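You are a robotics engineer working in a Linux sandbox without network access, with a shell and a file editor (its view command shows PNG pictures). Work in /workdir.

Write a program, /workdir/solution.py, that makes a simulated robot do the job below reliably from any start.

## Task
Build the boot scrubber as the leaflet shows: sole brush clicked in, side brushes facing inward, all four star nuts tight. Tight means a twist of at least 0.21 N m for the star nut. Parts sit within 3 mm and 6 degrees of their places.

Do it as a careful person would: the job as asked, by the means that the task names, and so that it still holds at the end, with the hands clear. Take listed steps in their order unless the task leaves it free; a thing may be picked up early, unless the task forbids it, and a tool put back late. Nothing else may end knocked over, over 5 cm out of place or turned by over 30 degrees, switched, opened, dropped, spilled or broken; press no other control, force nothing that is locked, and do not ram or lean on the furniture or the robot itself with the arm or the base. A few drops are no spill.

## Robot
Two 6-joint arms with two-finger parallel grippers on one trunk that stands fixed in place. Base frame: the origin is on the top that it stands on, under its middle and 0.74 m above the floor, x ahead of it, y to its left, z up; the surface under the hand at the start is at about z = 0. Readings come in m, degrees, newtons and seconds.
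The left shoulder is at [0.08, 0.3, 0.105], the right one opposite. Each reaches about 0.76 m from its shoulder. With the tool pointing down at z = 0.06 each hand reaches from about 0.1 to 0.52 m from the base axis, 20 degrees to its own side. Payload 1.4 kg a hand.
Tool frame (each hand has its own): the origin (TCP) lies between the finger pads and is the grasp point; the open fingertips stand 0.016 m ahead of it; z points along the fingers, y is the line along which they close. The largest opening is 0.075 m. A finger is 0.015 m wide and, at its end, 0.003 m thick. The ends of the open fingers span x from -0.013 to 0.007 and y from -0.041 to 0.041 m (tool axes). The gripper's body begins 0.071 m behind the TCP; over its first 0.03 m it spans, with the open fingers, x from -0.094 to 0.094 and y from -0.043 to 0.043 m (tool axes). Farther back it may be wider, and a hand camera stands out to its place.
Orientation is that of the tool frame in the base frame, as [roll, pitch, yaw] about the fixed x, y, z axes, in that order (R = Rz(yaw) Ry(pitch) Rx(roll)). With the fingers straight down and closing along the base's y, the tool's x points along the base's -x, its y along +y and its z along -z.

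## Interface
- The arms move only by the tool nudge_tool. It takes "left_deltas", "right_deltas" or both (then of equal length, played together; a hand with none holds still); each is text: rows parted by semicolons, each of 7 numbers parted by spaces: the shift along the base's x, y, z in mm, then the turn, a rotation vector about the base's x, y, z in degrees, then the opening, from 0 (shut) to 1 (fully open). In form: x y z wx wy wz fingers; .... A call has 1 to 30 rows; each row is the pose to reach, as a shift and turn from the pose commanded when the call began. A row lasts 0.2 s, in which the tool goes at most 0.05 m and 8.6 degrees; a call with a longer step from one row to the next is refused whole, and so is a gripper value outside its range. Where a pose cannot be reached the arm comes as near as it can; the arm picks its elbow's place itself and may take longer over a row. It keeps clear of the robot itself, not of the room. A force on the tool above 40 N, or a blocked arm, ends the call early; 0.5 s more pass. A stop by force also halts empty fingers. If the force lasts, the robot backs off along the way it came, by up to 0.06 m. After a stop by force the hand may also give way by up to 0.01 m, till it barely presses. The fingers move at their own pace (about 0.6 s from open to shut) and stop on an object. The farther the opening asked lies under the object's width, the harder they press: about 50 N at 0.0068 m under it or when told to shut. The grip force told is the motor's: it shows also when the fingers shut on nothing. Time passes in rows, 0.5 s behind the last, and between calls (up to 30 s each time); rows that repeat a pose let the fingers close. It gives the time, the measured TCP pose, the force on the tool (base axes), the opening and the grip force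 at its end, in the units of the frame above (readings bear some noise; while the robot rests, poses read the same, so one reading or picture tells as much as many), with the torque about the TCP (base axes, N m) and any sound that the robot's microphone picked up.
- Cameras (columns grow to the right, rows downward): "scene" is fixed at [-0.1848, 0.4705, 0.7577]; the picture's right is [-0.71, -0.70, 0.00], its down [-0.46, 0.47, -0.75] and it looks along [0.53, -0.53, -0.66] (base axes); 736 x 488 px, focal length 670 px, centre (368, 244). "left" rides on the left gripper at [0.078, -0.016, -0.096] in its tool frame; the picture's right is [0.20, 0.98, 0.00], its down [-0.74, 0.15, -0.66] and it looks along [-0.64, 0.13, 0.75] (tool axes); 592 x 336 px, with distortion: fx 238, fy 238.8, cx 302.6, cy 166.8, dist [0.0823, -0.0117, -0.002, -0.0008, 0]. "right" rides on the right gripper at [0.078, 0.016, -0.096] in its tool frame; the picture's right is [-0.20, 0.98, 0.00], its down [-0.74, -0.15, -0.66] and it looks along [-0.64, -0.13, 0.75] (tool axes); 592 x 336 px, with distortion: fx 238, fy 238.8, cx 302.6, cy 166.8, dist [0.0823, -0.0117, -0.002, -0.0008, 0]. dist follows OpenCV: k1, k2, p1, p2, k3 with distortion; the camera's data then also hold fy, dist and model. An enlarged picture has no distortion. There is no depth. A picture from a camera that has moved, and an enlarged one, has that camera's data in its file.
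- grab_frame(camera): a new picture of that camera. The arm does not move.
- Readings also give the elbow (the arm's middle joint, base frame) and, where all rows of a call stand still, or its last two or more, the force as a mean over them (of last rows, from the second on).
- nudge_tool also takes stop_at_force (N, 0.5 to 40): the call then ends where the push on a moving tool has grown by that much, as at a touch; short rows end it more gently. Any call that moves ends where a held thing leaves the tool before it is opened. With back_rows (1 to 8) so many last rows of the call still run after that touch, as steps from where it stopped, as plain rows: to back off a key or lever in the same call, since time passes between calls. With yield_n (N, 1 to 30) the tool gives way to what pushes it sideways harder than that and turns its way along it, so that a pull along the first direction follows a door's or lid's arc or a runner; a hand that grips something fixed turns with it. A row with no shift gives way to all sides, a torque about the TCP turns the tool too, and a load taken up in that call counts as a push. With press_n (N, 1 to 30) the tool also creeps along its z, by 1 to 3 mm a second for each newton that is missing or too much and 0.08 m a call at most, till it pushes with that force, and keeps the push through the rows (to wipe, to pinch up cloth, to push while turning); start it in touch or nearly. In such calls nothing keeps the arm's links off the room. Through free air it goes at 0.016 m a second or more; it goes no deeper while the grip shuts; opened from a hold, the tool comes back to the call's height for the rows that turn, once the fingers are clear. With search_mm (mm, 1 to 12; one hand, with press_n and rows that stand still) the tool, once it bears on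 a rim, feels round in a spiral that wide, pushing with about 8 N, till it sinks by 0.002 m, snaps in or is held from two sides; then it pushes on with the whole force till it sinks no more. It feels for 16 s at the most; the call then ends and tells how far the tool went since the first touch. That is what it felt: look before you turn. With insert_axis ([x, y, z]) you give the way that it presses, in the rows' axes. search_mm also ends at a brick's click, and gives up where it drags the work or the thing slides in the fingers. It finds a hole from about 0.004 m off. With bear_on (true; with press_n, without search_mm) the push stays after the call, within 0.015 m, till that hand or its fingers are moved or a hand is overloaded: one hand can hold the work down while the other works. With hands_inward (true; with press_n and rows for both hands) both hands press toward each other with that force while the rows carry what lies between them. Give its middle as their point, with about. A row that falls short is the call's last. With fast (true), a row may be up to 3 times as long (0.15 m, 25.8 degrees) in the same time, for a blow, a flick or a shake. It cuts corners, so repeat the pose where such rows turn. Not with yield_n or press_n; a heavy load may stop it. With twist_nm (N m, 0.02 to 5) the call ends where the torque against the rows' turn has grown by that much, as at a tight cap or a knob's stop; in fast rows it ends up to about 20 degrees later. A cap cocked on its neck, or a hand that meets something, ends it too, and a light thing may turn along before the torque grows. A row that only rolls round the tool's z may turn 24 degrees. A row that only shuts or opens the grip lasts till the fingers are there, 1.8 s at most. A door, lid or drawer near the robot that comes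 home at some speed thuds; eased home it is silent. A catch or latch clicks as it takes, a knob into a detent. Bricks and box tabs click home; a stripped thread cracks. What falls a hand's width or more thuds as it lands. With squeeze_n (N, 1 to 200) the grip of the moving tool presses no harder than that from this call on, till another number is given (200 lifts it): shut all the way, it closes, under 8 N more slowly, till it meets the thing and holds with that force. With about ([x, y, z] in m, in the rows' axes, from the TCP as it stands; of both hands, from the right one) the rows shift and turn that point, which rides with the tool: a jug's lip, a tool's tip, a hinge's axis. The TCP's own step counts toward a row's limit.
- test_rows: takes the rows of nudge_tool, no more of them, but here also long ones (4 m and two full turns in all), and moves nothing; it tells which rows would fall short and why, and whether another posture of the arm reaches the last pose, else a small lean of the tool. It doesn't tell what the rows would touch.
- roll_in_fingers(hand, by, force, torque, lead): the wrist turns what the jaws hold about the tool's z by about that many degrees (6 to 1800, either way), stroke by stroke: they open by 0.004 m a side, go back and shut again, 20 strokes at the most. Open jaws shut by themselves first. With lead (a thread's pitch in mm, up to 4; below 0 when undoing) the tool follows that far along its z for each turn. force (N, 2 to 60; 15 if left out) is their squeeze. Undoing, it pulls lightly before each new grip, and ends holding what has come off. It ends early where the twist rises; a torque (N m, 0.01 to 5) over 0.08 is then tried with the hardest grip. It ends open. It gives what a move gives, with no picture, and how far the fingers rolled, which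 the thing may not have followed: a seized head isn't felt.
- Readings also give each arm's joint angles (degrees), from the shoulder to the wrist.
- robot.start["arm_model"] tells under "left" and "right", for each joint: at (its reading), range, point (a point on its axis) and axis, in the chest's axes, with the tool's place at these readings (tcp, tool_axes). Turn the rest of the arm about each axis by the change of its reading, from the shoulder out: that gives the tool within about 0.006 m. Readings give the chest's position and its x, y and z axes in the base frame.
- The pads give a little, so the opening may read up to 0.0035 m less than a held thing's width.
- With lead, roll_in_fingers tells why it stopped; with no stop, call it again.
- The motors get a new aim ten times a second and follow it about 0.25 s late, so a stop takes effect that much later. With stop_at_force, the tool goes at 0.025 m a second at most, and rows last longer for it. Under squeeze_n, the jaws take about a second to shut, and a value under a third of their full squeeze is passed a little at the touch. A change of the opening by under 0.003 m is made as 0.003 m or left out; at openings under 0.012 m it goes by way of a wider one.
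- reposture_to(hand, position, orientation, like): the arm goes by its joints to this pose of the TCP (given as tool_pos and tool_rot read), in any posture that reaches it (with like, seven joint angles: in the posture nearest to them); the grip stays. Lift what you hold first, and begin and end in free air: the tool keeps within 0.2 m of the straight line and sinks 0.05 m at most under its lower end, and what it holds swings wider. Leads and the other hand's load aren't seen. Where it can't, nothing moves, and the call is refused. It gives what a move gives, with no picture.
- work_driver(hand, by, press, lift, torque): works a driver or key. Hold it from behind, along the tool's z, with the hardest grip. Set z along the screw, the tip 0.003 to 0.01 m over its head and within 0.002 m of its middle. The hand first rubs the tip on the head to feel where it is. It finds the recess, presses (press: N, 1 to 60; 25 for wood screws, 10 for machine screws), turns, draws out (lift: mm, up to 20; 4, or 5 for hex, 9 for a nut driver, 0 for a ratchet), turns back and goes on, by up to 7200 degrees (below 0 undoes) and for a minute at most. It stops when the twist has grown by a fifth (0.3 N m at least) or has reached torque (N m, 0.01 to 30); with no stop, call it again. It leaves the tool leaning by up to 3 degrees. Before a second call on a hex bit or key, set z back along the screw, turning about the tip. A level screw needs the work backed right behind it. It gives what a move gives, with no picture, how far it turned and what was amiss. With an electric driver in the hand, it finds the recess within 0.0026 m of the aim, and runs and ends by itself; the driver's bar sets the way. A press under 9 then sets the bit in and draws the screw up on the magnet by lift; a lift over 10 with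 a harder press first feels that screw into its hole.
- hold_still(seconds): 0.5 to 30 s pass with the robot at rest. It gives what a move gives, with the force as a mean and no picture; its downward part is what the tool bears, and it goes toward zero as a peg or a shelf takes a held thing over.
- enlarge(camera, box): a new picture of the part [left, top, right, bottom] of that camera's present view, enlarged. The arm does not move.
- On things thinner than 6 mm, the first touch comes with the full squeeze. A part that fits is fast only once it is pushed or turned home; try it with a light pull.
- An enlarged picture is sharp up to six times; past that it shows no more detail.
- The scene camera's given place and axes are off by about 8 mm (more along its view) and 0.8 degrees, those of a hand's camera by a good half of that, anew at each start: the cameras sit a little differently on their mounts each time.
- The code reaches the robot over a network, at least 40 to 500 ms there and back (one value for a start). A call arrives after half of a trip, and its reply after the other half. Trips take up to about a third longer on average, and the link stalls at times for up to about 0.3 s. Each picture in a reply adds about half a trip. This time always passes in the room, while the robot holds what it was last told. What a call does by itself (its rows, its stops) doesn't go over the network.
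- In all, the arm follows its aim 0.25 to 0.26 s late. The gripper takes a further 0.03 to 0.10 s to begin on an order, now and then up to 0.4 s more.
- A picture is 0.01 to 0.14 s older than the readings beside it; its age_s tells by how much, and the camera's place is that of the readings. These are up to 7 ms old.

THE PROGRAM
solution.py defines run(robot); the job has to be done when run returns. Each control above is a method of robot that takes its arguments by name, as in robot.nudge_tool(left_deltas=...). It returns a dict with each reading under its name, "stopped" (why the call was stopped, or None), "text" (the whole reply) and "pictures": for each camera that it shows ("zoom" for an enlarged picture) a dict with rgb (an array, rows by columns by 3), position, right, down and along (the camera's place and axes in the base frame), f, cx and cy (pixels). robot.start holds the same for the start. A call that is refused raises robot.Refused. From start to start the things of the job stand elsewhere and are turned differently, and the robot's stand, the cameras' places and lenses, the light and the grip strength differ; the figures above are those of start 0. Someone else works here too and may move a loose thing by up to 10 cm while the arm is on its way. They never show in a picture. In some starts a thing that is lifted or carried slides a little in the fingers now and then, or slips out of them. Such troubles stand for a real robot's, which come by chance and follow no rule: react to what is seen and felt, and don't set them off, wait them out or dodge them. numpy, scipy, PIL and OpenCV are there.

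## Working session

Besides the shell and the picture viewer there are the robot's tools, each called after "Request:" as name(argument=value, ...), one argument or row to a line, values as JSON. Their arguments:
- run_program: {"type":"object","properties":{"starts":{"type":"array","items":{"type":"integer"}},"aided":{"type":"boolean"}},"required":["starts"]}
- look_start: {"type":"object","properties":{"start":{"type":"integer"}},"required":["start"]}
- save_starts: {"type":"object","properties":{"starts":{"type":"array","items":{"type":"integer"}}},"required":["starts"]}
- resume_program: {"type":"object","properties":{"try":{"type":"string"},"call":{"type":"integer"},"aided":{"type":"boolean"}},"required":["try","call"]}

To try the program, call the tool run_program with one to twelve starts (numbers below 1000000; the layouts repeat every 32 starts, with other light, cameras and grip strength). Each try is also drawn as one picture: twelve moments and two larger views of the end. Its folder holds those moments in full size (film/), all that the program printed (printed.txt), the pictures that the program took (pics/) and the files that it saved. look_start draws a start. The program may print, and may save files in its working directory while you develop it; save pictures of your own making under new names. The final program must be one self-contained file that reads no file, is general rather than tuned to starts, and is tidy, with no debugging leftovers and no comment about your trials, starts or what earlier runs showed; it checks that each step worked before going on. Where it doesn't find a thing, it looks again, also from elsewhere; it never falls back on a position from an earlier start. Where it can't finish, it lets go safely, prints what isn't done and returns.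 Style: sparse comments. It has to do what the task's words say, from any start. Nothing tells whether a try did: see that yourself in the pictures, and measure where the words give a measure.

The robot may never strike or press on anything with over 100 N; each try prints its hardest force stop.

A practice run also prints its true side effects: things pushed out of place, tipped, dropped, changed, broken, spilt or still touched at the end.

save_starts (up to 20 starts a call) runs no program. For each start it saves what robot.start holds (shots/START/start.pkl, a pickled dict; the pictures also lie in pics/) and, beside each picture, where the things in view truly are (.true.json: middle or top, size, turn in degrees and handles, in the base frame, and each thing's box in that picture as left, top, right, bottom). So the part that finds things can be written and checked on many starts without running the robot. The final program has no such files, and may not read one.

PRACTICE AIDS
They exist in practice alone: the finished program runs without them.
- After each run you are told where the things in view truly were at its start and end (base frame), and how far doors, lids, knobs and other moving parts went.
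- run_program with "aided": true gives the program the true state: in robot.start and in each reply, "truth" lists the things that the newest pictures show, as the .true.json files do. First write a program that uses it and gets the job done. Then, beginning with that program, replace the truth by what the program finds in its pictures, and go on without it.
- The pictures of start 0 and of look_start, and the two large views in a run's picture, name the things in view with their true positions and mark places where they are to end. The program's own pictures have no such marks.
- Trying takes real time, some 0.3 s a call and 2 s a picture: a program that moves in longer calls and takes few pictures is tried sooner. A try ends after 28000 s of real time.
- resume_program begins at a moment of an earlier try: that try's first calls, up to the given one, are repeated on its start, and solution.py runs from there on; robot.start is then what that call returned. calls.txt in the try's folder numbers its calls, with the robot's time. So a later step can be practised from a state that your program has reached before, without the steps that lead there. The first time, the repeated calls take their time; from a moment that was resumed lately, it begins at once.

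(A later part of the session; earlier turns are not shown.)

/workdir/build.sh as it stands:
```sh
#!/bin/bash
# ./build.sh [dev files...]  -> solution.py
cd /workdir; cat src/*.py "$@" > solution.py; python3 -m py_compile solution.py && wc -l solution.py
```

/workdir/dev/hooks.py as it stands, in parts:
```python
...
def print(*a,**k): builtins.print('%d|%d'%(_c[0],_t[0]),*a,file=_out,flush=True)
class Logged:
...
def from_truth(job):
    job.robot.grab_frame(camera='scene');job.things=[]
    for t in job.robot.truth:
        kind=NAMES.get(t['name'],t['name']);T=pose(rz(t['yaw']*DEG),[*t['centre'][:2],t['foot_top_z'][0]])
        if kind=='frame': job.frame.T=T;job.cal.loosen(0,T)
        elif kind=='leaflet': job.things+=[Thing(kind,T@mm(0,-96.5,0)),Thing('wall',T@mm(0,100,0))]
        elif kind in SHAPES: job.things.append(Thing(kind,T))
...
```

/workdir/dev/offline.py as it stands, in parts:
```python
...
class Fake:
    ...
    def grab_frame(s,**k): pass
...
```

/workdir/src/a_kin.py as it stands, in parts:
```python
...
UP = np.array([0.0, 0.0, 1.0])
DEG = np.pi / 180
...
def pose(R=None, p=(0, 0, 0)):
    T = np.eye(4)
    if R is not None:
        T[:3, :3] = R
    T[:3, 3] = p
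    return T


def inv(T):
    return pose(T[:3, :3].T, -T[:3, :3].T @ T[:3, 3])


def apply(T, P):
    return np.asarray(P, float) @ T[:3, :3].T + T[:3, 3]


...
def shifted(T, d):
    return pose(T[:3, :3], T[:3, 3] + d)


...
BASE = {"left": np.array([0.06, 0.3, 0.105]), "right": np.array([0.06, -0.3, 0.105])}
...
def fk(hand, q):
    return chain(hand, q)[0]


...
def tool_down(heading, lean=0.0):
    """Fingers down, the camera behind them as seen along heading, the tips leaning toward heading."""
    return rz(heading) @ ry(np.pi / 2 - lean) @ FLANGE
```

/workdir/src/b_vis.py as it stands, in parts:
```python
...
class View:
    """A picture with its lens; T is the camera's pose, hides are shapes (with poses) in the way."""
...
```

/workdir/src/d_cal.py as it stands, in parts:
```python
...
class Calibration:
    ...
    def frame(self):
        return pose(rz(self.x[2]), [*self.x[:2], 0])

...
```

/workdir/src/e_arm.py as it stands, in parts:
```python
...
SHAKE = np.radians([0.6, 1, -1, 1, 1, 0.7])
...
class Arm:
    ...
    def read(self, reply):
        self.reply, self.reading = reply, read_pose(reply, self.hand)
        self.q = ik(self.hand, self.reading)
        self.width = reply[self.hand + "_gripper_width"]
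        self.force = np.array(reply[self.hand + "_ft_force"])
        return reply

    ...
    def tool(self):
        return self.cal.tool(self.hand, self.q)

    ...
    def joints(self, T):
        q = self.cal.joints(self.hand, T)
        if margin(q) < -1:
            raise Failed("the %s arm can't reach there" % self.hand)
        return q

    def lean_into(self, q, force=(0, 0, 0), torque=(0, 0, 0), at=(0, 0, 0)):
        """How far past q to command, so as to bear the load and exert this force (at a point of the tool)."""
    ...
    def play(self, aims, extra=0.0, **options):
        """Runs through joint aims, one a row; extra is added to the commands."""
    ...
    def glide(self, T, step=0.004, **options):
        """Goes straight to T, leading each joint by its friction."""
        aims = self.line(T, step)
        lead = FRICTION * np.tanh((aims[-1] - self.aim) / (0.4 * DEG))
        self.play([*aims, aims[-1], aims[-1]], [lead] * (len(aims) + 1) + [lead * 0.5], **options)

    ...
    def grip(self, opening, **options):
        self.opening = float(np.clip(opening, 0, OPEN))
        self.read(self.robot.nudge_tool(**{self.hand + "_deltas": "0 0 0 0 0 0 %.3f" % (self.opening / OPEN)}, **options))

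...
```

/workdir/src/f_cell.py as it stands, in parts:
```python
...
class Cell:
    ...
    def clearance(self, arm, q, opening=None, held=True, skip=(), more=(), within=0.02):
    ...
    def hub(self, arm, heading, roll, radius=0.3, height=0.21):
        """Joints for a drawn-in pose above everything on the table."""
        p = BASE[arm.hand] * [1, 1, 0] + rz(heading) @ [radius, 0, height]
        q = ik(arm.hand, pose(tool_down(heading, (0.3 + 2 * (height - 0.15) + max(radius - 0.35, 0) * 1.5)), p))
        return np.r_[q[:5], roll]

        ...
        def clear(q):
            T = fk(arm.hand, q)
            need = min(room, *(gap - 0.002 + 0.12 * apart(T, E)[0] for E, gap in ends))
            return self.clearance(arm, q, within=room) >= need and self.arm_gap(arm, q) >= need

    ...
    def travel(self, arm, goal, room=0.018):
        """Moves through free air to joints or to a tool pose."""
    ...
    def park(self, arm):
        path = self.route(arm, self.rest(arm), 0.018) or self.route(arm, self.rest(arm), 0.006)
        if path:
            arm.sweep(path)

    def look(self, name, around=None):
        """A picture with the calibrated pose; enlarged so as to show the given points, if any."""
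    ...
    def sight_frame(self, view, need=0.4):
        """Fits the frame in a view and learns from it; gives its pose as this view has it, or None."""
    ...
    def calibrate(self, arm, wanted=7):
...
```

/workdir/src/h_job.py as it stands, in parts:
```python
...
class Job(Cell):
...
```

```bash
cd /workdir; for s in 2 10 1; do echo == $s; sed -n '/plan sole/,$p' runs/014_start$s/out.txt | cut -c1-215 | sed 's/dq \[[^]]*\]//' | head -42; done; grep -h "cal \|scene" runs/014_start*/out.txt | cut -c1-200
```

```text
== 2
38|81 plan sole brush [252. 313.  23.] (np.float64(3.7), 'left', 'lean 0', 0.075) cpu 0.0
40|84  thing sole brush sup 0.65 109 x [-3.6  -4.35 -0.38 -0.01 -0.01  0.05] sd [0.41 0.35 1.14]
41|88   settle left at [225.61 311.19  62.47] err [-0.81 -0.5  -1.15]  F [0.6 0.2 0.1] M [0.0, 0.01, 0.01] w 75.0
42|91   glide left at [226.08 311.63  18.55] err [-0.33 -0.06 -0.06]  F [ 1.  -0.4 -0.1] M [0.03, 0.01, 0.0] w 75.0
43|93   grip left at [226.27 311.74  18.43] err [-0.14  0.06 -0.18]  F [1.  0.6 1.2] M [0.01, 0.23, 0.0] w 53.6
44|95   glide left at [225.69 312.22  45.53] err [-0.7   0.53 -1.07]  F [ 0.7  0.4 -2.2] M [0.01, 0.03, 0.0] w 53.6
46|104   settle left at [215.29 128.75  49.98] err [-0.17 -0.17 -0.62]  F [ 0.2  0.1 -1.6] M [0.03, -0.01, 0.0] w 53.6
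47|104  frame left sup 0.59 188 x [-1.99  0.75 -0.39 -0.    0.14 -0.1 ] sd [0.23 0.14 0.28] 
47|104  held sup 0.73 66 x [ 1.01 -0.09  0.44 -0.61 -0.04  0.36] sd [0.46 0.2  1.05 0.69 0.56 0.33]
48|108   settle left at [214.81 129.89  49.24] err [-0.51  0.77 -0.45]  F [ 0.3  0.  -1. ] M [0.03, -0.01, -0.02] w 53.6
49|108  frame left sup 0.62 197 x [-1.25 -0.37 -0.25 -0.01  0.1  -0.11] sd [0.22 0.13 0.28] 
49|108  held sup 0.75 66 x [-0.1  -0.1   0.52 -0.18 -0.02  0.02] sd [0.45 0.2  1.05 0.69 0.56 0.33]
50|112   settle left at [215.   129.44  48.56] err [-0.09  0.37 -0.62]  F [ 0.3  0.1 -1.9] M [0.05, 0.03, 0.0] w 53.6
51|112  frame left sup 0.61 193 x [-0.92 -0.43 -0.18 -0.04  0.09 -0.09] sd [0.21 0.13 0.27] 
51|112  held sup 0.73 66 x [-0.12 -0.03  0.36 -0.04 -0.    0.01] sd [0.46 0.2  1.1  0.76 0.56 0.34]
52|115   glide left at [214.56 129.32  35.16] err [-0.4   0.25  5.14]  F [-0.9  0.   5.9] M [-0.05, 0.14, -0.05] w 53.6
53|115 ENTER sole brush 0 depth 1.7
54|117   push 5 left at [214.35 129.22  35.06] err [-0.6   0.14  3.04]  F [-0.1 -0.5  5.6] M [-0.07, 0.07, 0.03] w 53.6
55|119   push 10 left at [214.23 129.21  34.47] err [-0.73  0.13  2.45]  F [ 1.3 -0.7  8.6] M [-0.07, 0.11, 0.01] w 53.6
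56|121   push 14 left at [213.75 128.72  34.47] err [-1.2  -0.35  2.45]  F [ 0.  -1.6 11.2] M [-0.08, 0.1, -0.02] w 53.6
57|123   push 18 left at [213.46 128.53  33.99] err [-1.5  -0.55  1.96]  F [-0.1  0.8 16.5] M [-0.11, 0.16, 0.03] w 53.6
58|124   push 22 left at [213.15 128.63  33.68] err [-1.8  -0.45  1.65]  F [ 1.1 -1.4 20.1] M [0.05, 0.27, -0.01] w 53.6
59|126    ! heard snap
59|126   push 26 left at [212.52 128.5   32.87] err [-2.43 -0.57  0.84]  F [ 4.4 -1.3 23.6] M [0.15, 1.01, -0.01] w 53.6
60|128   push 0 left at [214.59 129.48  34.61] err [-0.36  0.4   2.58]  F [ 3.5 -1.7 -0.7] M [0.35, 0.99, 0.06] w 53.6
61|129   grip left at [216.22 128.61  35.32] err [ 1.27 -0.47  3.29]  F [ 1.  -1.  -0.7] M [-0.01, 0.05, -0.03] w 65.4
62|131   glide left at [215.09 130.76  65.45] err [ 0.22  1.19 -1.57]  F [ 0.5 -2.4 -0.8] M [0.02, 0.04, 0.0] w 65.4
64|131 TRUTH frame [0.218, 0.091, 0.058] 4.0 [(array([ 0.25, 15.03, 39.  ]), -179.0, 0, [0.016, 0.062])]
64|131 plan scraper bar [466.  326.   31.5] (np.float64(1.7), 'left', 'lean 10', 0.029) cpu 0.0
65|136    ! heard pop, thud
65|136    ! stopped stopped in row 19 (left hand): the held thing left the tool; the commanded pose is now the measured one
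== 10
38|76 plan sole brush [274. 248.  23.] (np.float64(2.9), 'left', 'lean 10', 0.075) cpu 0.0
40|79  thing sole brush sup 0.75 110 x [-3.75  0.16 -0.05  0.01 -0.02 -0.75] sd [0.34 0.55 1.05]
41|83   settle left at [244.84 253.85  64.07] err [-0.85 -0.28 -0.16]  F [ 0.1 -0.2  0.1] M [0.02, -0.02, 0.02] w 75.0
42|87   glide left at [253.08 252.38  19.9 ] err [-0.4  -1.1  -0.02]  F [1.2 0.4 1.1] M [0.02, 0.01, 0.02] w 75.0
43|88   grip left at [253.07 252.66  19.9 ] err [-0.41 -0.82 -0.02]  F [ 1.4 -0.8  2.2] M [0.01, 0.14, -0.01] w 53.6
44|91   glide left at [252.78 252.49  47.03] err [-0.7  -0.99 -0.89]  F [ 0.3 -0.4 -2.1] M [0.01, 0.04, -0.01] w 53.6
48|105   settle left at [316.22  54.7   53.49] err [1.19 0.56 1.75]  F [-0.4  0.4 -2.2] M [0.0, 0.04, -0.02] w 53.6
49|105  frame left sup 0.73 150 x [-0.32  0.79 -0.12  0.    0.06  0.06] sd [0.23 0.25 0.19] 
49|105  held sup 0.76 69 x [-0.95 -0.39  0.96 -0.08 -0.02  0.05] sd [0.47 0.27 1.09 0.72 0.54 0.36]
51|112   settle left at [315.22  54.25  49.44] err [-0.48  0.65 -1.24]  F [-0.9  2.  -2. ] M [-0.04, 0.02, -0.03] w 53.6
52|112  frame left sup 0.80 152 x [ 0.51 -0.25  0.25  0.05 -0.03 -0.08] sd [0.18 0.16 0.18] 
52|112  held sup 0.77 69 x [-0.21  0.05  0.24  0.2  -0.04  0.14] sd [0.46 0.26 1.01 0.67 0.54 0.35]
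53|115   settle left at [314.67  53.11  49.54] err [-0.62  0.44 -1.22]  F [-0.9  0.4 -1.8] M [-0.04, 0.05, -0.04] w 53.6
54|115  frame left sup 0.82 161 x [-0.18  0.18 -0.03  0.02  0.    0.02] sd [0.16 0.15 0.17] 
54|115  held sup 0.76 69 x [-0.05 -0.03  0.19  0.06 -0.02  0.08] sd [0.45 0.25 0.99 0.66 0.54 0.34]
55|119   settle left at [315.09  53.95  50.58] err [-0.53  0.86  0.19]  F [-1.1  0.9 -1.4] M [-0.02, 0.02, 0.03] w 53.6
56|119  frame left sup 0.80 159 x [ 0.02  0.28  0.11  0.04 -0.05  0.03] sd [0.16 0.15 0.17] 
56|119  held sup 0.77 69 x [-0.02 -0.03  0.1   0.03 -0.01  0.03] sd [0.45 0.25 0.99 0.65 0.54 0.34]
57|122   glide left at [315.43  52.63  37.27] err [-0.3  -0.34  5.66]  F [ 0.2 -0.1  3.3] M [0.06, -0.06, -0.01] w 53.6
58|122 ENTER sole brush 0 depth 1.1
59|124   push 5 left at [315.52  52.92  37.17] err [-0.21 -0.05  3.57]  F [ 0.8 -0.5  3.8] M [0.03, -0.03, 0.0] w 53.6
60|125   push 10 left at [315.89  53.61  36.11] err [0.15 0.64 2.5 ]  F [-0.1 -1.8  8.3] M [0.07, -0.19, -0.02] w 53.6
61|127   push 14 left at [315.63  54.05  35.41] err [-0.1   1.08  1.8 ]  F [-1.4  1.9 10. ] M [-0.1, -0.18, 0.02] w 53.6
62|129   push 18 left at [315.45  53.87  34.44] err [-0.29  0.9   0.83]  F [-0.6 -0.9 15.3] M [0.02, -0.25, 0.01] w 53.6
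63|130    ! heard snap
63|130   push 22 left at [315.02  54.06  33.14] err [-0.71  1.09 -0.47]  F [ 0.  -2.2 17.8] M [-0.08, 0.14, -0.06] w 53.6
64|132   push 0 left at [315.73  53.03  36.66] err [-0.01  0.06  3.05]  F [ 0.1 -1.9 -2.8] M [0.12, 0.08, 0.01] w 53.6
65|133   grip left at [315.46  52.75  37.05] err [-0.28 -0.22  3.44]  F [ 1.5 -0.3 -0.2] M [0.02, 0.04, 0.01] w 66.7
66|135   glide left at [308.79  54.44  65.76] err [-1.12  1.46 -2.35]  F [-0.5  1.1  0.3] M [-0.02, -0.01, -0.01] w 66.7
68|135 TRUTH frame [0.323, 0.05, 0.058] -90.0 [(array([ 0.02, 14.  , 39.  ]), 0.0, 0, [0.016, 0.062])]
68|135 plan scraper bar [479.  365.   31.5] (np.float64(1.7), 'left', 'lean 10', 0.029) cpu 0.0
69|139    ! heard pop
69|139    ! stopped stopped in row 14 (left hand): the held thing left the tool; the commanded pose is now the measured one
== 1
36|78 plan sole brush [226. 192.  23.] (np.float64(3.1), 'left', 'lean 10', 0.075) cpu 0.0
38|82  thing sole brush sup 0.69 109 x [ 2.72  4.25  0.29 -0.03  0.02 -0.04] sd [0.42 0.56 1.06]
39|86   settle left at [201.74 187.44  64.41] err [ 0.1  -0.55 -0.18]  F [ 0.1  0.4 -0.4] M [-0.01, -0.01, 0.04] w 74.9
40|90   glide left at [207.87 189.94  19.6 ] err [-1.56  1.53 -0.67]  F [-0.3 -0.5  0.1] M [0.0, 0.04, 0.02] w 74.9
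41|91   grip left at [207.87 189.44  19.54] err [-1.55  1.03 -0.73]  F [ 0.2 -1.9  1.6] M [0.06, 0.18, -0.02] w 53.4
42|94   glide left at [208.53 188.21  48.89] err [-0.9  -0.21  0.61]  F [ 1.  -0.1 -0.8] M [0.0, 0.04, 0.01] w 53.4
45|105   settle left at [311.35  -0.2   50.46] err [ 0.79  0.41 -0.59]  F [-0.2  0.2 -1.6] M [0.02, 0.03, -0.02] w 53.4
46|105  frame left sup 0.54 127 x [-0.54  0.08 -0.14  0.04 -0.03  0.07] sd [0.26 0.19 0.37] 
46|105  held sup 0.74 63 x [-0.1  -0.05  0.73 -0.42  0.11 -0.48] sd [0.46 0.25 1.   0.68 0.54 0.36]
49|115   settle left at [309.11   0.74  48.26] err [-1.44  1.2  -1.84]  F [ 0.3 -0.9 -0.9] M [0.1, 0.0, 0.05] w 53.4
50|115  frame left sup 0.55 124 x [-0.03  0.29 -0.05  0.05  0.    0.01] sd [0.25 0.18 0.35] 
50|115  held sup 0.75 63 x [ 0.17 -0.03 -0.04 -0.06  0.01 -0.2 ] sd [0.45 0.24 0.98 0.67 0.54 0.34]
51|119   settle left at [310.7   -0.85  51.74] err [ 0.21 -0.15  1.57]  F [ 0.1  2.2 -1.7] M [0.03, -0.01, -0.01] w 53.4
52|119  frame left sup 0.52 123 x [ 0.12  0.   -0.11  0.02 -0.02  0.01] sd [0.25 0.18 0.35] 
52|119  held sup 0.75 63 x [ 0.09 -0.    0.08  0.01 -0.01 -0.09] sd [0.44 0.24 1.01 0.7  0.54 0.34]
53|123   settle left at [310.8   -0.25  51.07] err [0.33 0.3  1.04]  F [-1.3  1.3 -1.5] M [0.0, -0.02, -0.01] w 53.4
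54|123  frame left sup 0.52 125 x [-0.26 -0.34 -0.01  0.01 -0.01  0.06] sd [0.26 0.19 0.35] 
54|123  held sup 0.75 63 x [ 0.06  0.05  0.01  0.03 -0.03 -0.03] sd [0.44 0.24 1.01 0.7  0.54 0.34]
55|126   glide left at [311.84  -0.01  38.31] err [1.03 0.22 7.02]  F [ 1.2 -1.2 -0.5] M [0.05, 0.0, -0.01] w 53.4
56|126 ENTER sole brush 0 depth -0.2
57|129   glide left at [312.89  -0.24  50.22] err [ 2.08 -0.01  0.13]  F [ 0.3  0.2 -2.1] M [0.01, -0.03, -0.01] w 53.4
61|140   settle left at [311.07   0.45  48.88] err [ 0.45  0.95 -1.22]  F [ 0.9 -0.4 -1.6] M [0.02, 0.02, 0.0] w 53.4
62|140  frame left sup 0.54 127 x [-0.29 -0.32 -0.07  0.01 -0.02  0.07] sd [0.24 0.17 0.34] 
62|140  held sup 0.76 63 x [ 0.1   0.31  0.05  0.91 -0.02  0.03] sd [0.44 0.23 0.99 0.67 0.54 0.34]
63|144   settle left at [310.5    0.62  51.36] err [-0.46  0.83  1.  ]  F [ 0.6 -0.9 -0.9] M [0.06, 0.02, -0.01] w 53.4
64|144  frame left sup 0.55 125 x [ 0.06  0.15 -0.06  0.03 -0.01  0.  ] sd [0.24 0.17 0.33] 
64|144  held sup 0.76 63 x [-0.02  0.01  0.25  0.18 -0.02  0.01] sd [0.44 0.23 0.99 0.67 0.55 0.34]
65|147   settle left at [310.17  -0.57  50.4 ] err [-0.52  0.04  0.2 ]  F [-0.1  0.3 -1.7] M [0.03, -0.03, 0.03] w 53.4
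66|147  frame left sup 0.53 116 x [-0.2   0.24  0.01  0.05  0.01  0.03] sd [0.25 0.17 0.33] 
66|147  held sup 0.76 63 x [-0.01  0.02 -0.02 -0.01 -0.03  0.01] sd [0.44 0.23 0.99 0.68 0.55 0.34]
68|154   settle left at [311.25  -1.13  50.72] err [ 0.37 -0.48  0.47]  F [-0.6 -0.2 -2.5] M [0.07, -0.02, -0.01] w 53.4
69|154  frame left sup 0.53 121 x [-0.07 -0.04 -0.02  0.02 -0.01  0.02] sd [0.24 0.17 0.33] 
69|154  held sup 0.75 63 x [-0.01  0.01  0.04  0.   -0.04  0.02] sd [0.44 0.23 1.   0.68 0.55 0.34]
70|158   glide left at [312.3    0.25  37.68] err [1.52 0.68 6.3 ]  F [-1.3  0.7  2.8] M [-0.04, 0.06, 0.01] w 53.4
71|158 ENTER sole brush 1 depth 0.5
72|160   glide left at [312.03  -0.8   47.51] err [ 1.25 -0.37 -2.67]  F [ 0.4 -1.5 -1.4] M [0.0, 0.04, -0.04] w 53.4
74|165   settle left at [310.43  -0.12  48.61] err [-0.3   0.35 -1.59]  F [ 1.3 -1.1 -1.4] M [0.03, 0.01, 0.03] w 53.4
75|165  frame left sup 0.53 120 x [-0.29  0.05  0.1   0.04  0.02  0.04] sd [0.24 0.17 0.33] 
75|165  held sup 0.76 63 x [ 0.01  0.07  0.04  0.23 -0.02  0.02] sd [0.44 0.23 0.98 0.66 0.55 0.34]
76|168   settle left at [310.9   -0.81  49.34] err [-0.08 -0.32 -1.  ]  F [-0.2 -0.5 -1.9] M [0.06, 0.01, 0.0] w 53.4
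77|168  frame left sup 0.54 120 x [-0.38 -0.01  0.12  0.04  0.03  0.05] sd [0.25 0.17 0.33] 
77|168  held sup 0.76 63 x [ 0.    0.05  0.04  0.06 -0.02 -0.  ] sd [0.44 0.23 0.98 0.66 0.55 0.34]
5|6  frame scene sup 0.53 964 x [-11.5   12.29  23.06   0.53   0.67   0.02] sd [1.43 2.53 3.26] 
6|6  frame scene sup 0.60 953 x [ 1.32 -3.08  4.07  0.18  0.03 -0.16] sd [0.4  0.7  0.91] 
20|36 cal left [ 0.47 -0.08 -0.52 -1.99 -0.87 -1.47 -6.77 -2.29 -3.34 -2.9   3.26  2.22 -0.53  0.17  0.33  1.26  1.42] frame [ 306.99   -8.97 -179.24] cpu 1.1
35|73 cal right [ 0.1  -0.23 -0.41 -2.18 -0.72 -0.25 -7.16  1.59 -0.74  0.68  6.61  0.22 -0.29  0.65  0.54  1.37  1.51] frame [ 310.84   -8.61 -179.08] cpu 1.2
5|6  frame scene sup 0.61 964 x [-3.56 18.41  5.89  0.42  0.   -0.63] sd [1.88 1.9  2.87] 
6|6  frame scene sup 0.69 954 x [ 2.38 -2.27  4.05  0.09  0.18  0.12] sd [0.56 0.57 0.87] 
20|35 cal left [-0.25 -0.4  -0.01  2.97  1.34  5.48  9.59 -1.94 -3.26 -2.19  2.52 -4.56 -0.3  -0.33  0.    1.01  1.68] frame [318.79  55.44 -89.91] cpu 1.1
36|68 cal right [ -0.08  -0.18  -0.33  -2.05   0.02   1.7  -10.56   5.12  -4.21  -1.96  -0.03  -1.95  -0.16  -0.07   0.13   1.03   1.51] frame [321.88  54.18 -89.93] cpu 1.1
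5|7  frame scene sup 0.21 933 x [ 4.96 -0.22  2.91  0.08 -0.11  0.18] sd [1.42 0.92 5.83] REJECTED
6|7  frame scene sup 0.10 868 x [ 5.63  1.11  0.3  -0.01  0.01 -0.36] sd [0.81 0.5  7.56] REJECTED
21|38 cal left [ 0.01 -0.09  0.25  1.58 -0.45 -0.57  0.37  0.05 -0.24 -1.33 -0.86 -1.88 -0.39 -0.17 -0.04  1.79  2.07] frame [210.27  90.06   4.28] cpu 1.2
37|75 cal right [-0.04  0.02 -0.22 -1.74  0.55  2.54 -7.03 -2.38 -1.08  0.02 -0.06 -8.14 -0.02  0.04  0.06  1.22  1.69] frame [218.46  93.39   4.72] cpu 1.1
```

```bash
cd /workdir
cat > dev/y2.py <<'E'
def run(robot):
    robot=Logged(robot);job=Job(robot);from_truth(job)
    for arm in job.arms.values(): job.park(arm)
    arm=job.arms['right'];rng=np.random.default_rng(0)
    alt=lambda n,k=1:(-1.)**(np.arange(n)//k)
    pats={'A':np.linspace(1.5,.4,12)*alt(12),'B':np.linspace(1.5,.2,20)*alt(20),'C':np.linspace(1.2,.3,28)*alt(28),'D':np.linspace(.9,.3,24)*alt(24,2),'E':np.linspace(1.9,.5,20)*alt(20),'F':np.linspace(1.1,.5,14)*alt(14)}
    res={k:[] for k in pats};dq={k:[] for k in pats}
    for i in range(8):
        q0=job.hub(arm,rng.uniform(-.4,.4),rng.uniform(-1.2,1.2),rng.uniform(.3,.42),.16)
        job.travel(arm,q0)
        for k in rng.permutation(list(pats)):
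            q=q0+rng.normal(size=6)*.4*DEG;s=np.r_[pats[k],0]
            arm.play([q]*len(s),s[:,None]*SHAKE);T=fk('right',q);res[k].append((arm.reading[:3,3]-T[:3,3])*1000);dq[k].append((arm.q-q)/DEG)
        A=arm.reading;v=robot.grab_frame(camera='right')['pictures']['right'];C=View(v,1).T@inv(job.cal.mount['right']);arm.read(robot.hold_still(seconds=1));v=robot.grab_frame(camera='right')['pictures']['right'];D=View(v,1).T@inv(job.cal.mount['right'])
        print('cam-read',(C-A)[:3,3]*1000,'later-read',(arm.reading-A)[:3,3]*1000,'cam2-cam',(D-C)[:3,3]*1000)
    for k in pats: print(k,'mean',np.mean(res[k],0),'sd',np.std(res[k],0),'q mean',np.mean(dq[k],0),'sd',np.std(dq[k],0))
    job.sight_frame(job.look('scene'));job.calibrate(arm);arm.grip(0)
    F=job.frame.T;s=np.sign(apply(inv(F),BASE['right'])[0])
    for rep in range(2):
      for name,p in(('plate',[s*.06,.0145,.015]),('table',[s*.15,.0145,0]),('plate',[0,.0145,.015])):
        p=apply(F,p);T=pose(tool_down(np.arctan2(*(p-BASE['right'])[1::-1]),.1),p+UP*.0166)
        if job.clearance(arm,arm.joints(shifted(T,UP*.01)))<.004: continue
        job.travel(arm,shifted(T,UP*.03));arm.glide(T);zs=[]
        for f in(4,8,12):
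            q=arm.joints(T);arm.play([q]*3,arm.lean_into(q,-UP*f));zs.append(((arm.tool()-T)[2,3]*1000,arm.force[2]))
        print('PROBE',name,np.array(zs).T.ravel());arm.glide(shifted(T,UP*.03))
E
./build.sh dev/hooks.py dev/y2.py
```

```text
1256 solution.py
```

Request:
run_program(
  starts=[1,8,14],
  aided=true,
)

```text
start 1: the program ran to its end; ended at 354 s after 123 calls; force stops 0; side effects: none; picture: runs/015_start1/film.png
truly, at the start (base frame, m): scrubber frame middle [0.306, -0.008, 0.058], turned -179.0 degrees; side brush middle [0.32, 0.395, 0.022], turned 160.0 degrees; side brush middle [0.23, -0.283, 0.022], turned 62.0 degrees; scraper bar middle [0.495, 0.293, 0.031], turned -84.0 degrees; spacer sleeve middle [0.332, -0.168, 0.019], turned 93.0 degrees; spacer sleeve middle [0.509, -0.26, 0.028], turned -171.0 degrees; spacer sleeve middle [0.432, 0.167, 0.019], turned -88.0 degrees; spacer sleeve middle [0.13, -0.078, 0.019], turned -117.0 degrees; sole brush middle [0.226, 0.192, 0.023], turned -87.0 degrees; star nut middle [0.479, 0.149, 0.009], turned -30.0 degrees; star nut middle [0.414, -0.356, 0.009], turned -177.0 degrees; star nut middle [0.614, -0.264, 0.009], turned 161.0 degrees; star nut middle [0.554, -0.208, 0.009], turned -2.0 degrees; slotted stand middle [0.495, 0.293, 0.013], turned -84.0 degrees; long peg board middle [0.5, -0.14, 0.01], turned -90.0 degrees; leaflet middle [0.684, 0.0, 0.133], turned -90.0 degrees
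truly, at the end (base frame, m): scrubber frame middle [0.306, -0.008, 0.058], turned -179.0 degrees; side brush middle [0.32, 0.395, 0.022], turned 160.0 degrees; side brush middle [0.23, -0.283, 0.022], turned 62.0 degrees; scraper bar middle [0.495, 0.293, 0.031], turned -84.0 degrees; spacer sleeve middle [0.332, -0.168, 0.019], turned 93.0 degrees; spacer sleeve middle [0.509, -0.26, 0.028], turned -171.0 degrees; spacer sleeve middle [0.432, 0.167, 0.019], turned -88.0 degrees; spacer sleeve middle [0.13, -0.078, 0.019], turned -117.0 degrees; sole brush middle [0.226, 0.192, 0.023], turned -87.0 degrees; star nut middle [0.479, 0.149, 0.009], turned -30.0 degrees; star nut middle [0.614, -0.264, 0.009], turned 161.0 degrees; star nut middle [0.554, -0.208, 0.009], turned -2.0 degrees; long peg board middle [0.5, -0.14, 0.01], turned -90.0 degrees; leaflet middle [0.684, 0.0, 0.133], turned -90.0 degrees; slotted stand middle [0.495, 0.293, 0.013], turned -84.0 degrees

start 8: the program ran to its end; ended at 342 s after 123 calls; force stops 0; side effects: none; picture: runs/015_start8/film.png
truly, at the start (base frame, m): scrubber frame middle [0.297, -0.065, 0.058], turned 13.0 degrees; side brush middle [0.154, 0.179, 0.022], turned 113.0 degrees; side brush middle [0.251, -0.361, 0.022], turned 96.0 degrees; scraper bar middle [0.467, 0.192, 0.031], turned -95.0 degrees; spacer sleeve middle [0.503, 0.05, 0.019], turned 28.0 degrees; spacer sleeve middle [0.562, -0.348, 0.019], turned -122.0 degrees; spacer sleeve middle [0.372, -0.324, 0.019], turned 141.0 degrees; spacer sleeve middle [0.39, -0.256, 0.019], turned -54.0 degrees; sole brush middle [0.3, 0.354, 0.023], turned 45.0 degrees; star nut middle [0.685, -0.387, 0.009], turned 76.0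 degrees; star nut middle [0.552, -0.005, 0.009], turned -47.0 degrees; star nut middle [0.387, -0.402, 0.009], turned -18.0 degrees; star nut middle [0.388, -0.473, 0.009], turned -87.0 degrees; long peg board middle [0.5, -0.24, 0.01], turned -90.0 degrees; slotted stand middle [0.467, 0.192, 0.013], turned -95.0 degrees; leaflet middle [0.693, -0.112, 0.133], turned -90.0 degrees
truly, at the end (base frame, m): scrubber frame middle [0.297, -0.065, 0.058], turned 13.0 degrees; side brush middle [0.154, 0.179, 0.022], turned 113.0 degrees; side brush middle [0.251, -0.361, 0.022], turned 96.0 degrees; scraper bar middle [0.467, 0.192, 0.031], turned -95.0 degrees; spacer sleeve middle [0.503, 0.05, 0.019], turned 28.0 degrees; spacer sleeve middle [0.562, -0.348, 0.019], turned -122.0 degrees; spacer sleeve middle [0.372, -0.324, 0.019], turned 141.0 degrees; spacer sleeve middle [0.39, -0.256, 0.019], turned -54.0 degrees; sole brush middle [0.3, 0.354, 0.023], turned 45.0 degrees; star nut middle [0.685, -0.387, 0.009], turned 76.0 degrees; star nut middle [0.552, -0.005, 0.009], turned -47.0 degrees; long peg board middle [0.5, -0.24, 0.01], turned -90.0 degrees; slotted stand middle [0.467, 0.192, 0.013], turned -95.0 degrees; leaflet middle [0.693, -0.112, 0.133], turned -90.0 degrees

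start 14: the program ran to its end; ended at 332 s after 123 calls; force stops 0; side effects: none; picture: runs/015_start14/film.png
truly, at the start (base frame, m): scrubber frame middle [0.258, 0.071, 0.058], turned 94.0 degrees; side brush middle [0.229, 0.44, 0.022], turned -95.0 degrees; side brush middle [0.238, -0.238, 0.022], turned 155.0 degrees; scraper bar middle [0.469, 0.357, 0.031], turned -91.0 degrees; spacer sleeve middle [0.402, 0.43, 0.019], turned 60.0 degrees; spacer sleeve middle [0.563, 0.426, 0.019], turned -16.0 degrees; spacer sleeve middle [0.414, 0.184, 0.019], turned 104.0 degrees; spacer sleeve middle [0.421, -0.142, 0.019], turned -28.0 degrees; sole brush middle [0.3, 0.324, 0.023], turned -108.0 degrees; star nut middle [0.537, -0.328, 0.009], turned -113.0 degrees; star nut middle [0.554, 0.215, 0.009], turned -108.0 degrees; star nut middle [0.371, -0.286, 0.009], turned -1.0 degrees; star nut middle [0.437, -0.198, 0.009], turned 0.0 degrees; slotted stand middle [0.469, 0.357, 0.013], turned -91.0 degrees; long peg board middle [0.5, -0.04, 0.01], turned -90.0 degrees; leaflet middle [0.691, 0.087, 0.133], turned -91.0 degrees
truly, at the end (base frame, m): scrubber frame middle [0.258, 0.071, 0.058], turned 94.0 degrees; side brush middle [0.229, 0.44, 0.022], turned -95.0 degrees; side brush middle [0.238, -0.238, 0.022], turned 155.0 degrees; scraper bar middle [0.469, 0.357, 0.031], turned -91.0 degrees; spacer sleeve middle [0.402, 0.43, 0.019], turned 60.0 degrees; spacer sleeve middle [0.563, 0.426, 0.019], turned -16.0 degrees; spacer sleeve middle [0.414, 0.184, 0.019], turned 104.0 degrees; spacer sleeve middle [0.421, -0.142, 0.019], turned -28.0 degrees; sole brush middle [0.3, 0.324, 0.023], turned -108.0 degrees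; star nut middle [0.537, -0.328, 0.009], turned -113.0 degrees; star nut middle [0.554, 0.215, 0.009], turned -108.0 degrees; star nut middle [0.371, -0.286, 0.009], turned -1.0 degrees; star nut middle [0.437, -0.198, 0.009], turned 0.0 degrees; long peg board middle [0.5, -0.04, 0.01], turned -90.0 degrees; slotted stand middle [0.469, 0.357, 0.013], turned -91.0 degrees; leaflet middle [0.691, 0.087, 0.133], turned -91.0 degrees
```

```bash
cd /workdir && ls && for s in 1 8 14; do echo == $s; grep -E "mean|cam-read|PROBE" runs/015_start$s/out.txt; done
```

```text
__pycache__
build.sh
dev
pics
runs
shots
solution.py
src
start0
== 1
13|42 cam-read [-0.45 -0.12 -0.55] later-read [ 0.  -0.1  0.1] cam2-cam [ 0.01 -0.11  0.02]
23|74 cam-read [-0.41 -0.38 -0.56] later-read [ 0.  -0.1  0.1] cam2-cam [0.02 0.   0.13]
33|109 cam-read [ 1.7  -0.11  0.25] later-read [ 0.1 -0.4  0. ] cam2-cam [ 0.    0.01 -0.  ]
43|143 cam-read [ 0.23  0.18 -0.34] later-read [ 0.1 -0.3  0. ] cam2-cam [ 0.1  -0.11  0.01]
53|177 cam-read [-0.24 -0.78 -0.75] later-read [0. 0. 0.] cam2-cam [0.1  0.12 0.11]
63|210 cam-read [ 0.21  0.2  -0.62] later-read [ 0.1 -0.1  0.1] cam2-cam [0.02 0.   0.13]
73|244 cam-read [1.23 0.42 0.36] later-read [0.1 0.  0.1] cam2-cam [-0.01  0.1  -0.11]
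83|277 cam-read [1.46 0.44 0.14] later-read [ 0.  -0.1  0. ] cam2-cam [ 0.01 -0.11  0.12]
83|277 A mean [-0.55 -0.29 -1.65] sd [0.76 0.42 0.69] q mean [-0.02  0.12  0.17  0.02 -0.01 -0.07] sd [0.07 0.12 0.19 0.06 0.08 0.12]
83|277 B mean [-0.01 -0.52 -1.29] sd [0.57 0.65 0.82] q mean [-0.08  0.17  0.04  0.04 -0.02  0.05] sd [0.09 0.13 0.19 0.11 0.1  0.16]
83|277 C mean [-0.43 -0.31 -1.56] sd [0.35 0.63 0.8 ] q mean [-0.08  0.13  0.14  0.02  0.1  -0.1 ] sd [0.08 0.07 0.16 0.07 0.07 0.11]
83|277 D mean [ 0.23 -0.03 -1.07] sd [0.53 0.58 0.69] q mean [ 0.02  0.18 -0.01 -0.02 -0.04 -0.1 ] sd [0.08 0.08 0.16 0.23 0.1  0.15]
83|277 E mean [ 0.15 -0.24 -0.59] sd [0.65 0.71 1.05] q mean [-0.03  0.18 -0.12  0.1  -0.02  0.03] sd [0.09 0.13 0.13 0.14 0.09 0.12]
83|277 F mean [ 0.02 -0.5  -1.58] sd [0.84 0.48 0.43] q mean [-0.04  0.28 -0.07  0.15 -0.04 -0.09] sd [0.06 0.16 0.21 0.12 0.09 0.09]
104|317 PROBE plate [-1.37 -1.66 -1.88  3.3   8.2   9.7 ]
110|328 PROBE plate [-1.75 -2.07 -2.36  2.8   6.6  10.7 ]
116|339 PROBE plate [-1.51 -1.73 -1.93  3.2   5.7  10.8 ]
122|350 PROBE plate [-1.74 -2.24 -2.46  1.5   6.8  10.2 ]
== 8
13|41 cam-read [ 0.67 -0.51 -0.32] later-read [ 0.  -0.1  0.1] cam2-cam [0.01 0.   0.01]
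23|72 cam-read [ 0.49 -0.55 -0.1 ] later-read [0.  0.1 0. ] cam2-cam [-0.01 -0.03 -0.03]
33|106 cam-read [0.64 0.54 0.15] later-read [0. 0. 0.] cam2-cam [0.02 0.01 0.1 ]
43|139 cam-read [ 0.4   0.17 -0.15] later-read [0.1 0.  0.1] cam2-cam [0.12 0.   0.13]
53|172 cam-read [ 0.58 -0.33 -0.34] later-read [ 0.   0.  -0.1] cam2-cam [-0.11  0.01 -0.02]
63|204 cam-read [ 0.53 -0.49 -0.28] later-read [0.1 0.  0.1] cam2-cam [ 0.02 -0.    0.04]
73|237 cam-read [0.67 0.86 0.19] later-read [-0.1  0.4  0.1] cam2-cam [0.   0.04 0.05]
83|269 cam-read [0.38 1.07 0.32] later-read [-0.2  0.6  0.3] cam2-cam [ 0.14 -0.04  0.16]
83|269 A mean [-0.43 -0.53 -0.95] sd [0.8  0.53 0.97] q mean [-0.03  0.19 -0.09  0.22 -0.06 -0.06] sd [0.08 0.18 0.14 0.15 0.07 0.11]
83|269 B mean [-0.58 -0.1  -1.18] sd [0.34 0.58 0.86] q mean [ 0.01  0.15  0.02  0.18 -0.05  0.07] sd [0.09 0.09 0.25 0.21 0.12 0.06]
83|269 C mean [-0.28 -0.11 -0.65] sd [0.55 0.56 0.86] q mean [-0.03  0.14 -0.08  0.17  0.01 -0.  ] sd [0.09 0.1  0.21 0.16 0.07 0.12]
83|269 D mean [-0.29  0.06 -0.75] sd [0.38 0.44 1.02] q mean [ 0.03  0.16 -0.08  0.17 -0.03  0.01] sd [0.05 0.1  0.1  0.11 0.11 0.13]
83|269 E mean [-0.46 -0.57 -1.22] sd [0.44 0.63 0.49] q mean [-0.04  0.15  0.03  0.15 -0.05 -0.03] sd [0.11 0.09 0.15 0.15 0.1  0.04]
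83|269 F mean [-0.09 -0.01 -1.35] sd [0.65 0.48 0.9 ] q mean [ 0.03  0.23 -0.04  0.13 -0.06 -0.03] sd [0.09 0.12 0.12 0.1  0.09 0.12]
104|307 PROBE plate [-0.94 -1.14 -1.44  2.7   6.8  11.2 ]
110|318 PROBE plate [-1.11 -1.51 -1.91 -0.1   6.4  11.3 ]
116|328 PROBE plate [-0.72 -1.11 -1.3   1.2   6.6  10.4 ]
122|338 PROBE plate [-1.02 -1.42 -1.92  2.9   7.4  11.1 ]
== 14
13|40 cam-read [-0.02 -0.34 -0.29] later-read [0. 0. 0.] cam2-cam [-0.    0.01  0.  ]
23|71 cam-read [ 0.13 -0.35 -0.28] later-read [ 0.  -0.1  0.1] cam2-cam [-0.01  0.02 -0.  ]
33|105 cam-read [1.15 0.29 0.48] later-read [0.  0.1 0.1] cam2-cam [0.02 0.   0.01]
43|137 cam-read [0.51 0.02 0.01] later-read [-0.1 -0.5 -0.1] cam2-cam [-0.02 -0.2  -0.13]
53|169 cam-read [-0.02 -0.01 -0.19] later-read [0. 0. 0.] cam2-cam [-0.01  0.01 -0.01]
63|201 cam-read [ 0.24  0.14 -0.13] later-read [0.1 0.  0.1] cam2-cam [ 0.03 -0.1   0.05]
73|234 cam-read [0.92 0.73 0.38] later-read [-0.1  0.3  0.1] cam2-cam [0.03 0.08 0.12]
83|265 cam-read [1.03 0.75 0.13] later-read [ 0.   0.2 -0.1] cam2-cam [ 0.01 -0.2   0.11]
83|265 A mean [-0.34 -0.31 -1.35] sd [0.65 0.73 0.68] q mean [-0.02  0.11  0.11  0.03 -0.04 -0.04] sd [0.13 0.1  0.16 0.15 0.07 0.08]
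83|265 B mean [-0.15 -0.13 -1.14] sd [0.54 0.64 0.19] q mean [-0.03  0.16  0.01  0.09  0.04  0.02] sd [0.11 0.08 0.1  0.1  0.1  0.12]
83|265 C mean [-0.19 -0.15 -0.88] sd [0.36 0.53 0.6 ] q mean [ 0.01  0.1   0.04  0.05 -0.06 -0.01] sd [0.09 0.09 0.12 0.13 0.1  0.1 ]
83|265 D mean [-0.26 -0.09 -1.48] sd [0.22 0.41 0.98] q mean [ 0.01  0.14  0.11  0.   -0.01 -0.04] sd [0.07 0.11 0.09 0.07 0.09 0.1 ]
83|265 E mean [ 0.04 -0.4  -1.24] sd [0.59 0.46 0.38] q mean [-0.03  0.15  0.06  0.01 -0.03 -0.05] sd [0.07 0.09 0.16 0.08 0.14 0.07]
83|265 F mean [-0.07 -0.27 -1.38] sd [0.38 0.41 0.89] q mean [-0.02  0.21 -0.    0.07 -0.03 -0.06] sd [0.08 0.14 0.12 0.12 0.09 0.04]
104|298 PROBE plate [-2.09 -3.58 -4.07  1.    6.   10.1 ]
110|308 PROBE plate [-2.79 -3.08 -4.06  3.9   7.    9.1 ]
116|319 PROBE plate [-1.98 -3.45 -3.94  0.6   6.1  10.1 ]
122|329 PROBE plate [-2.67 -3.26 -4.05  3.4   7.4  10.1 ]
```

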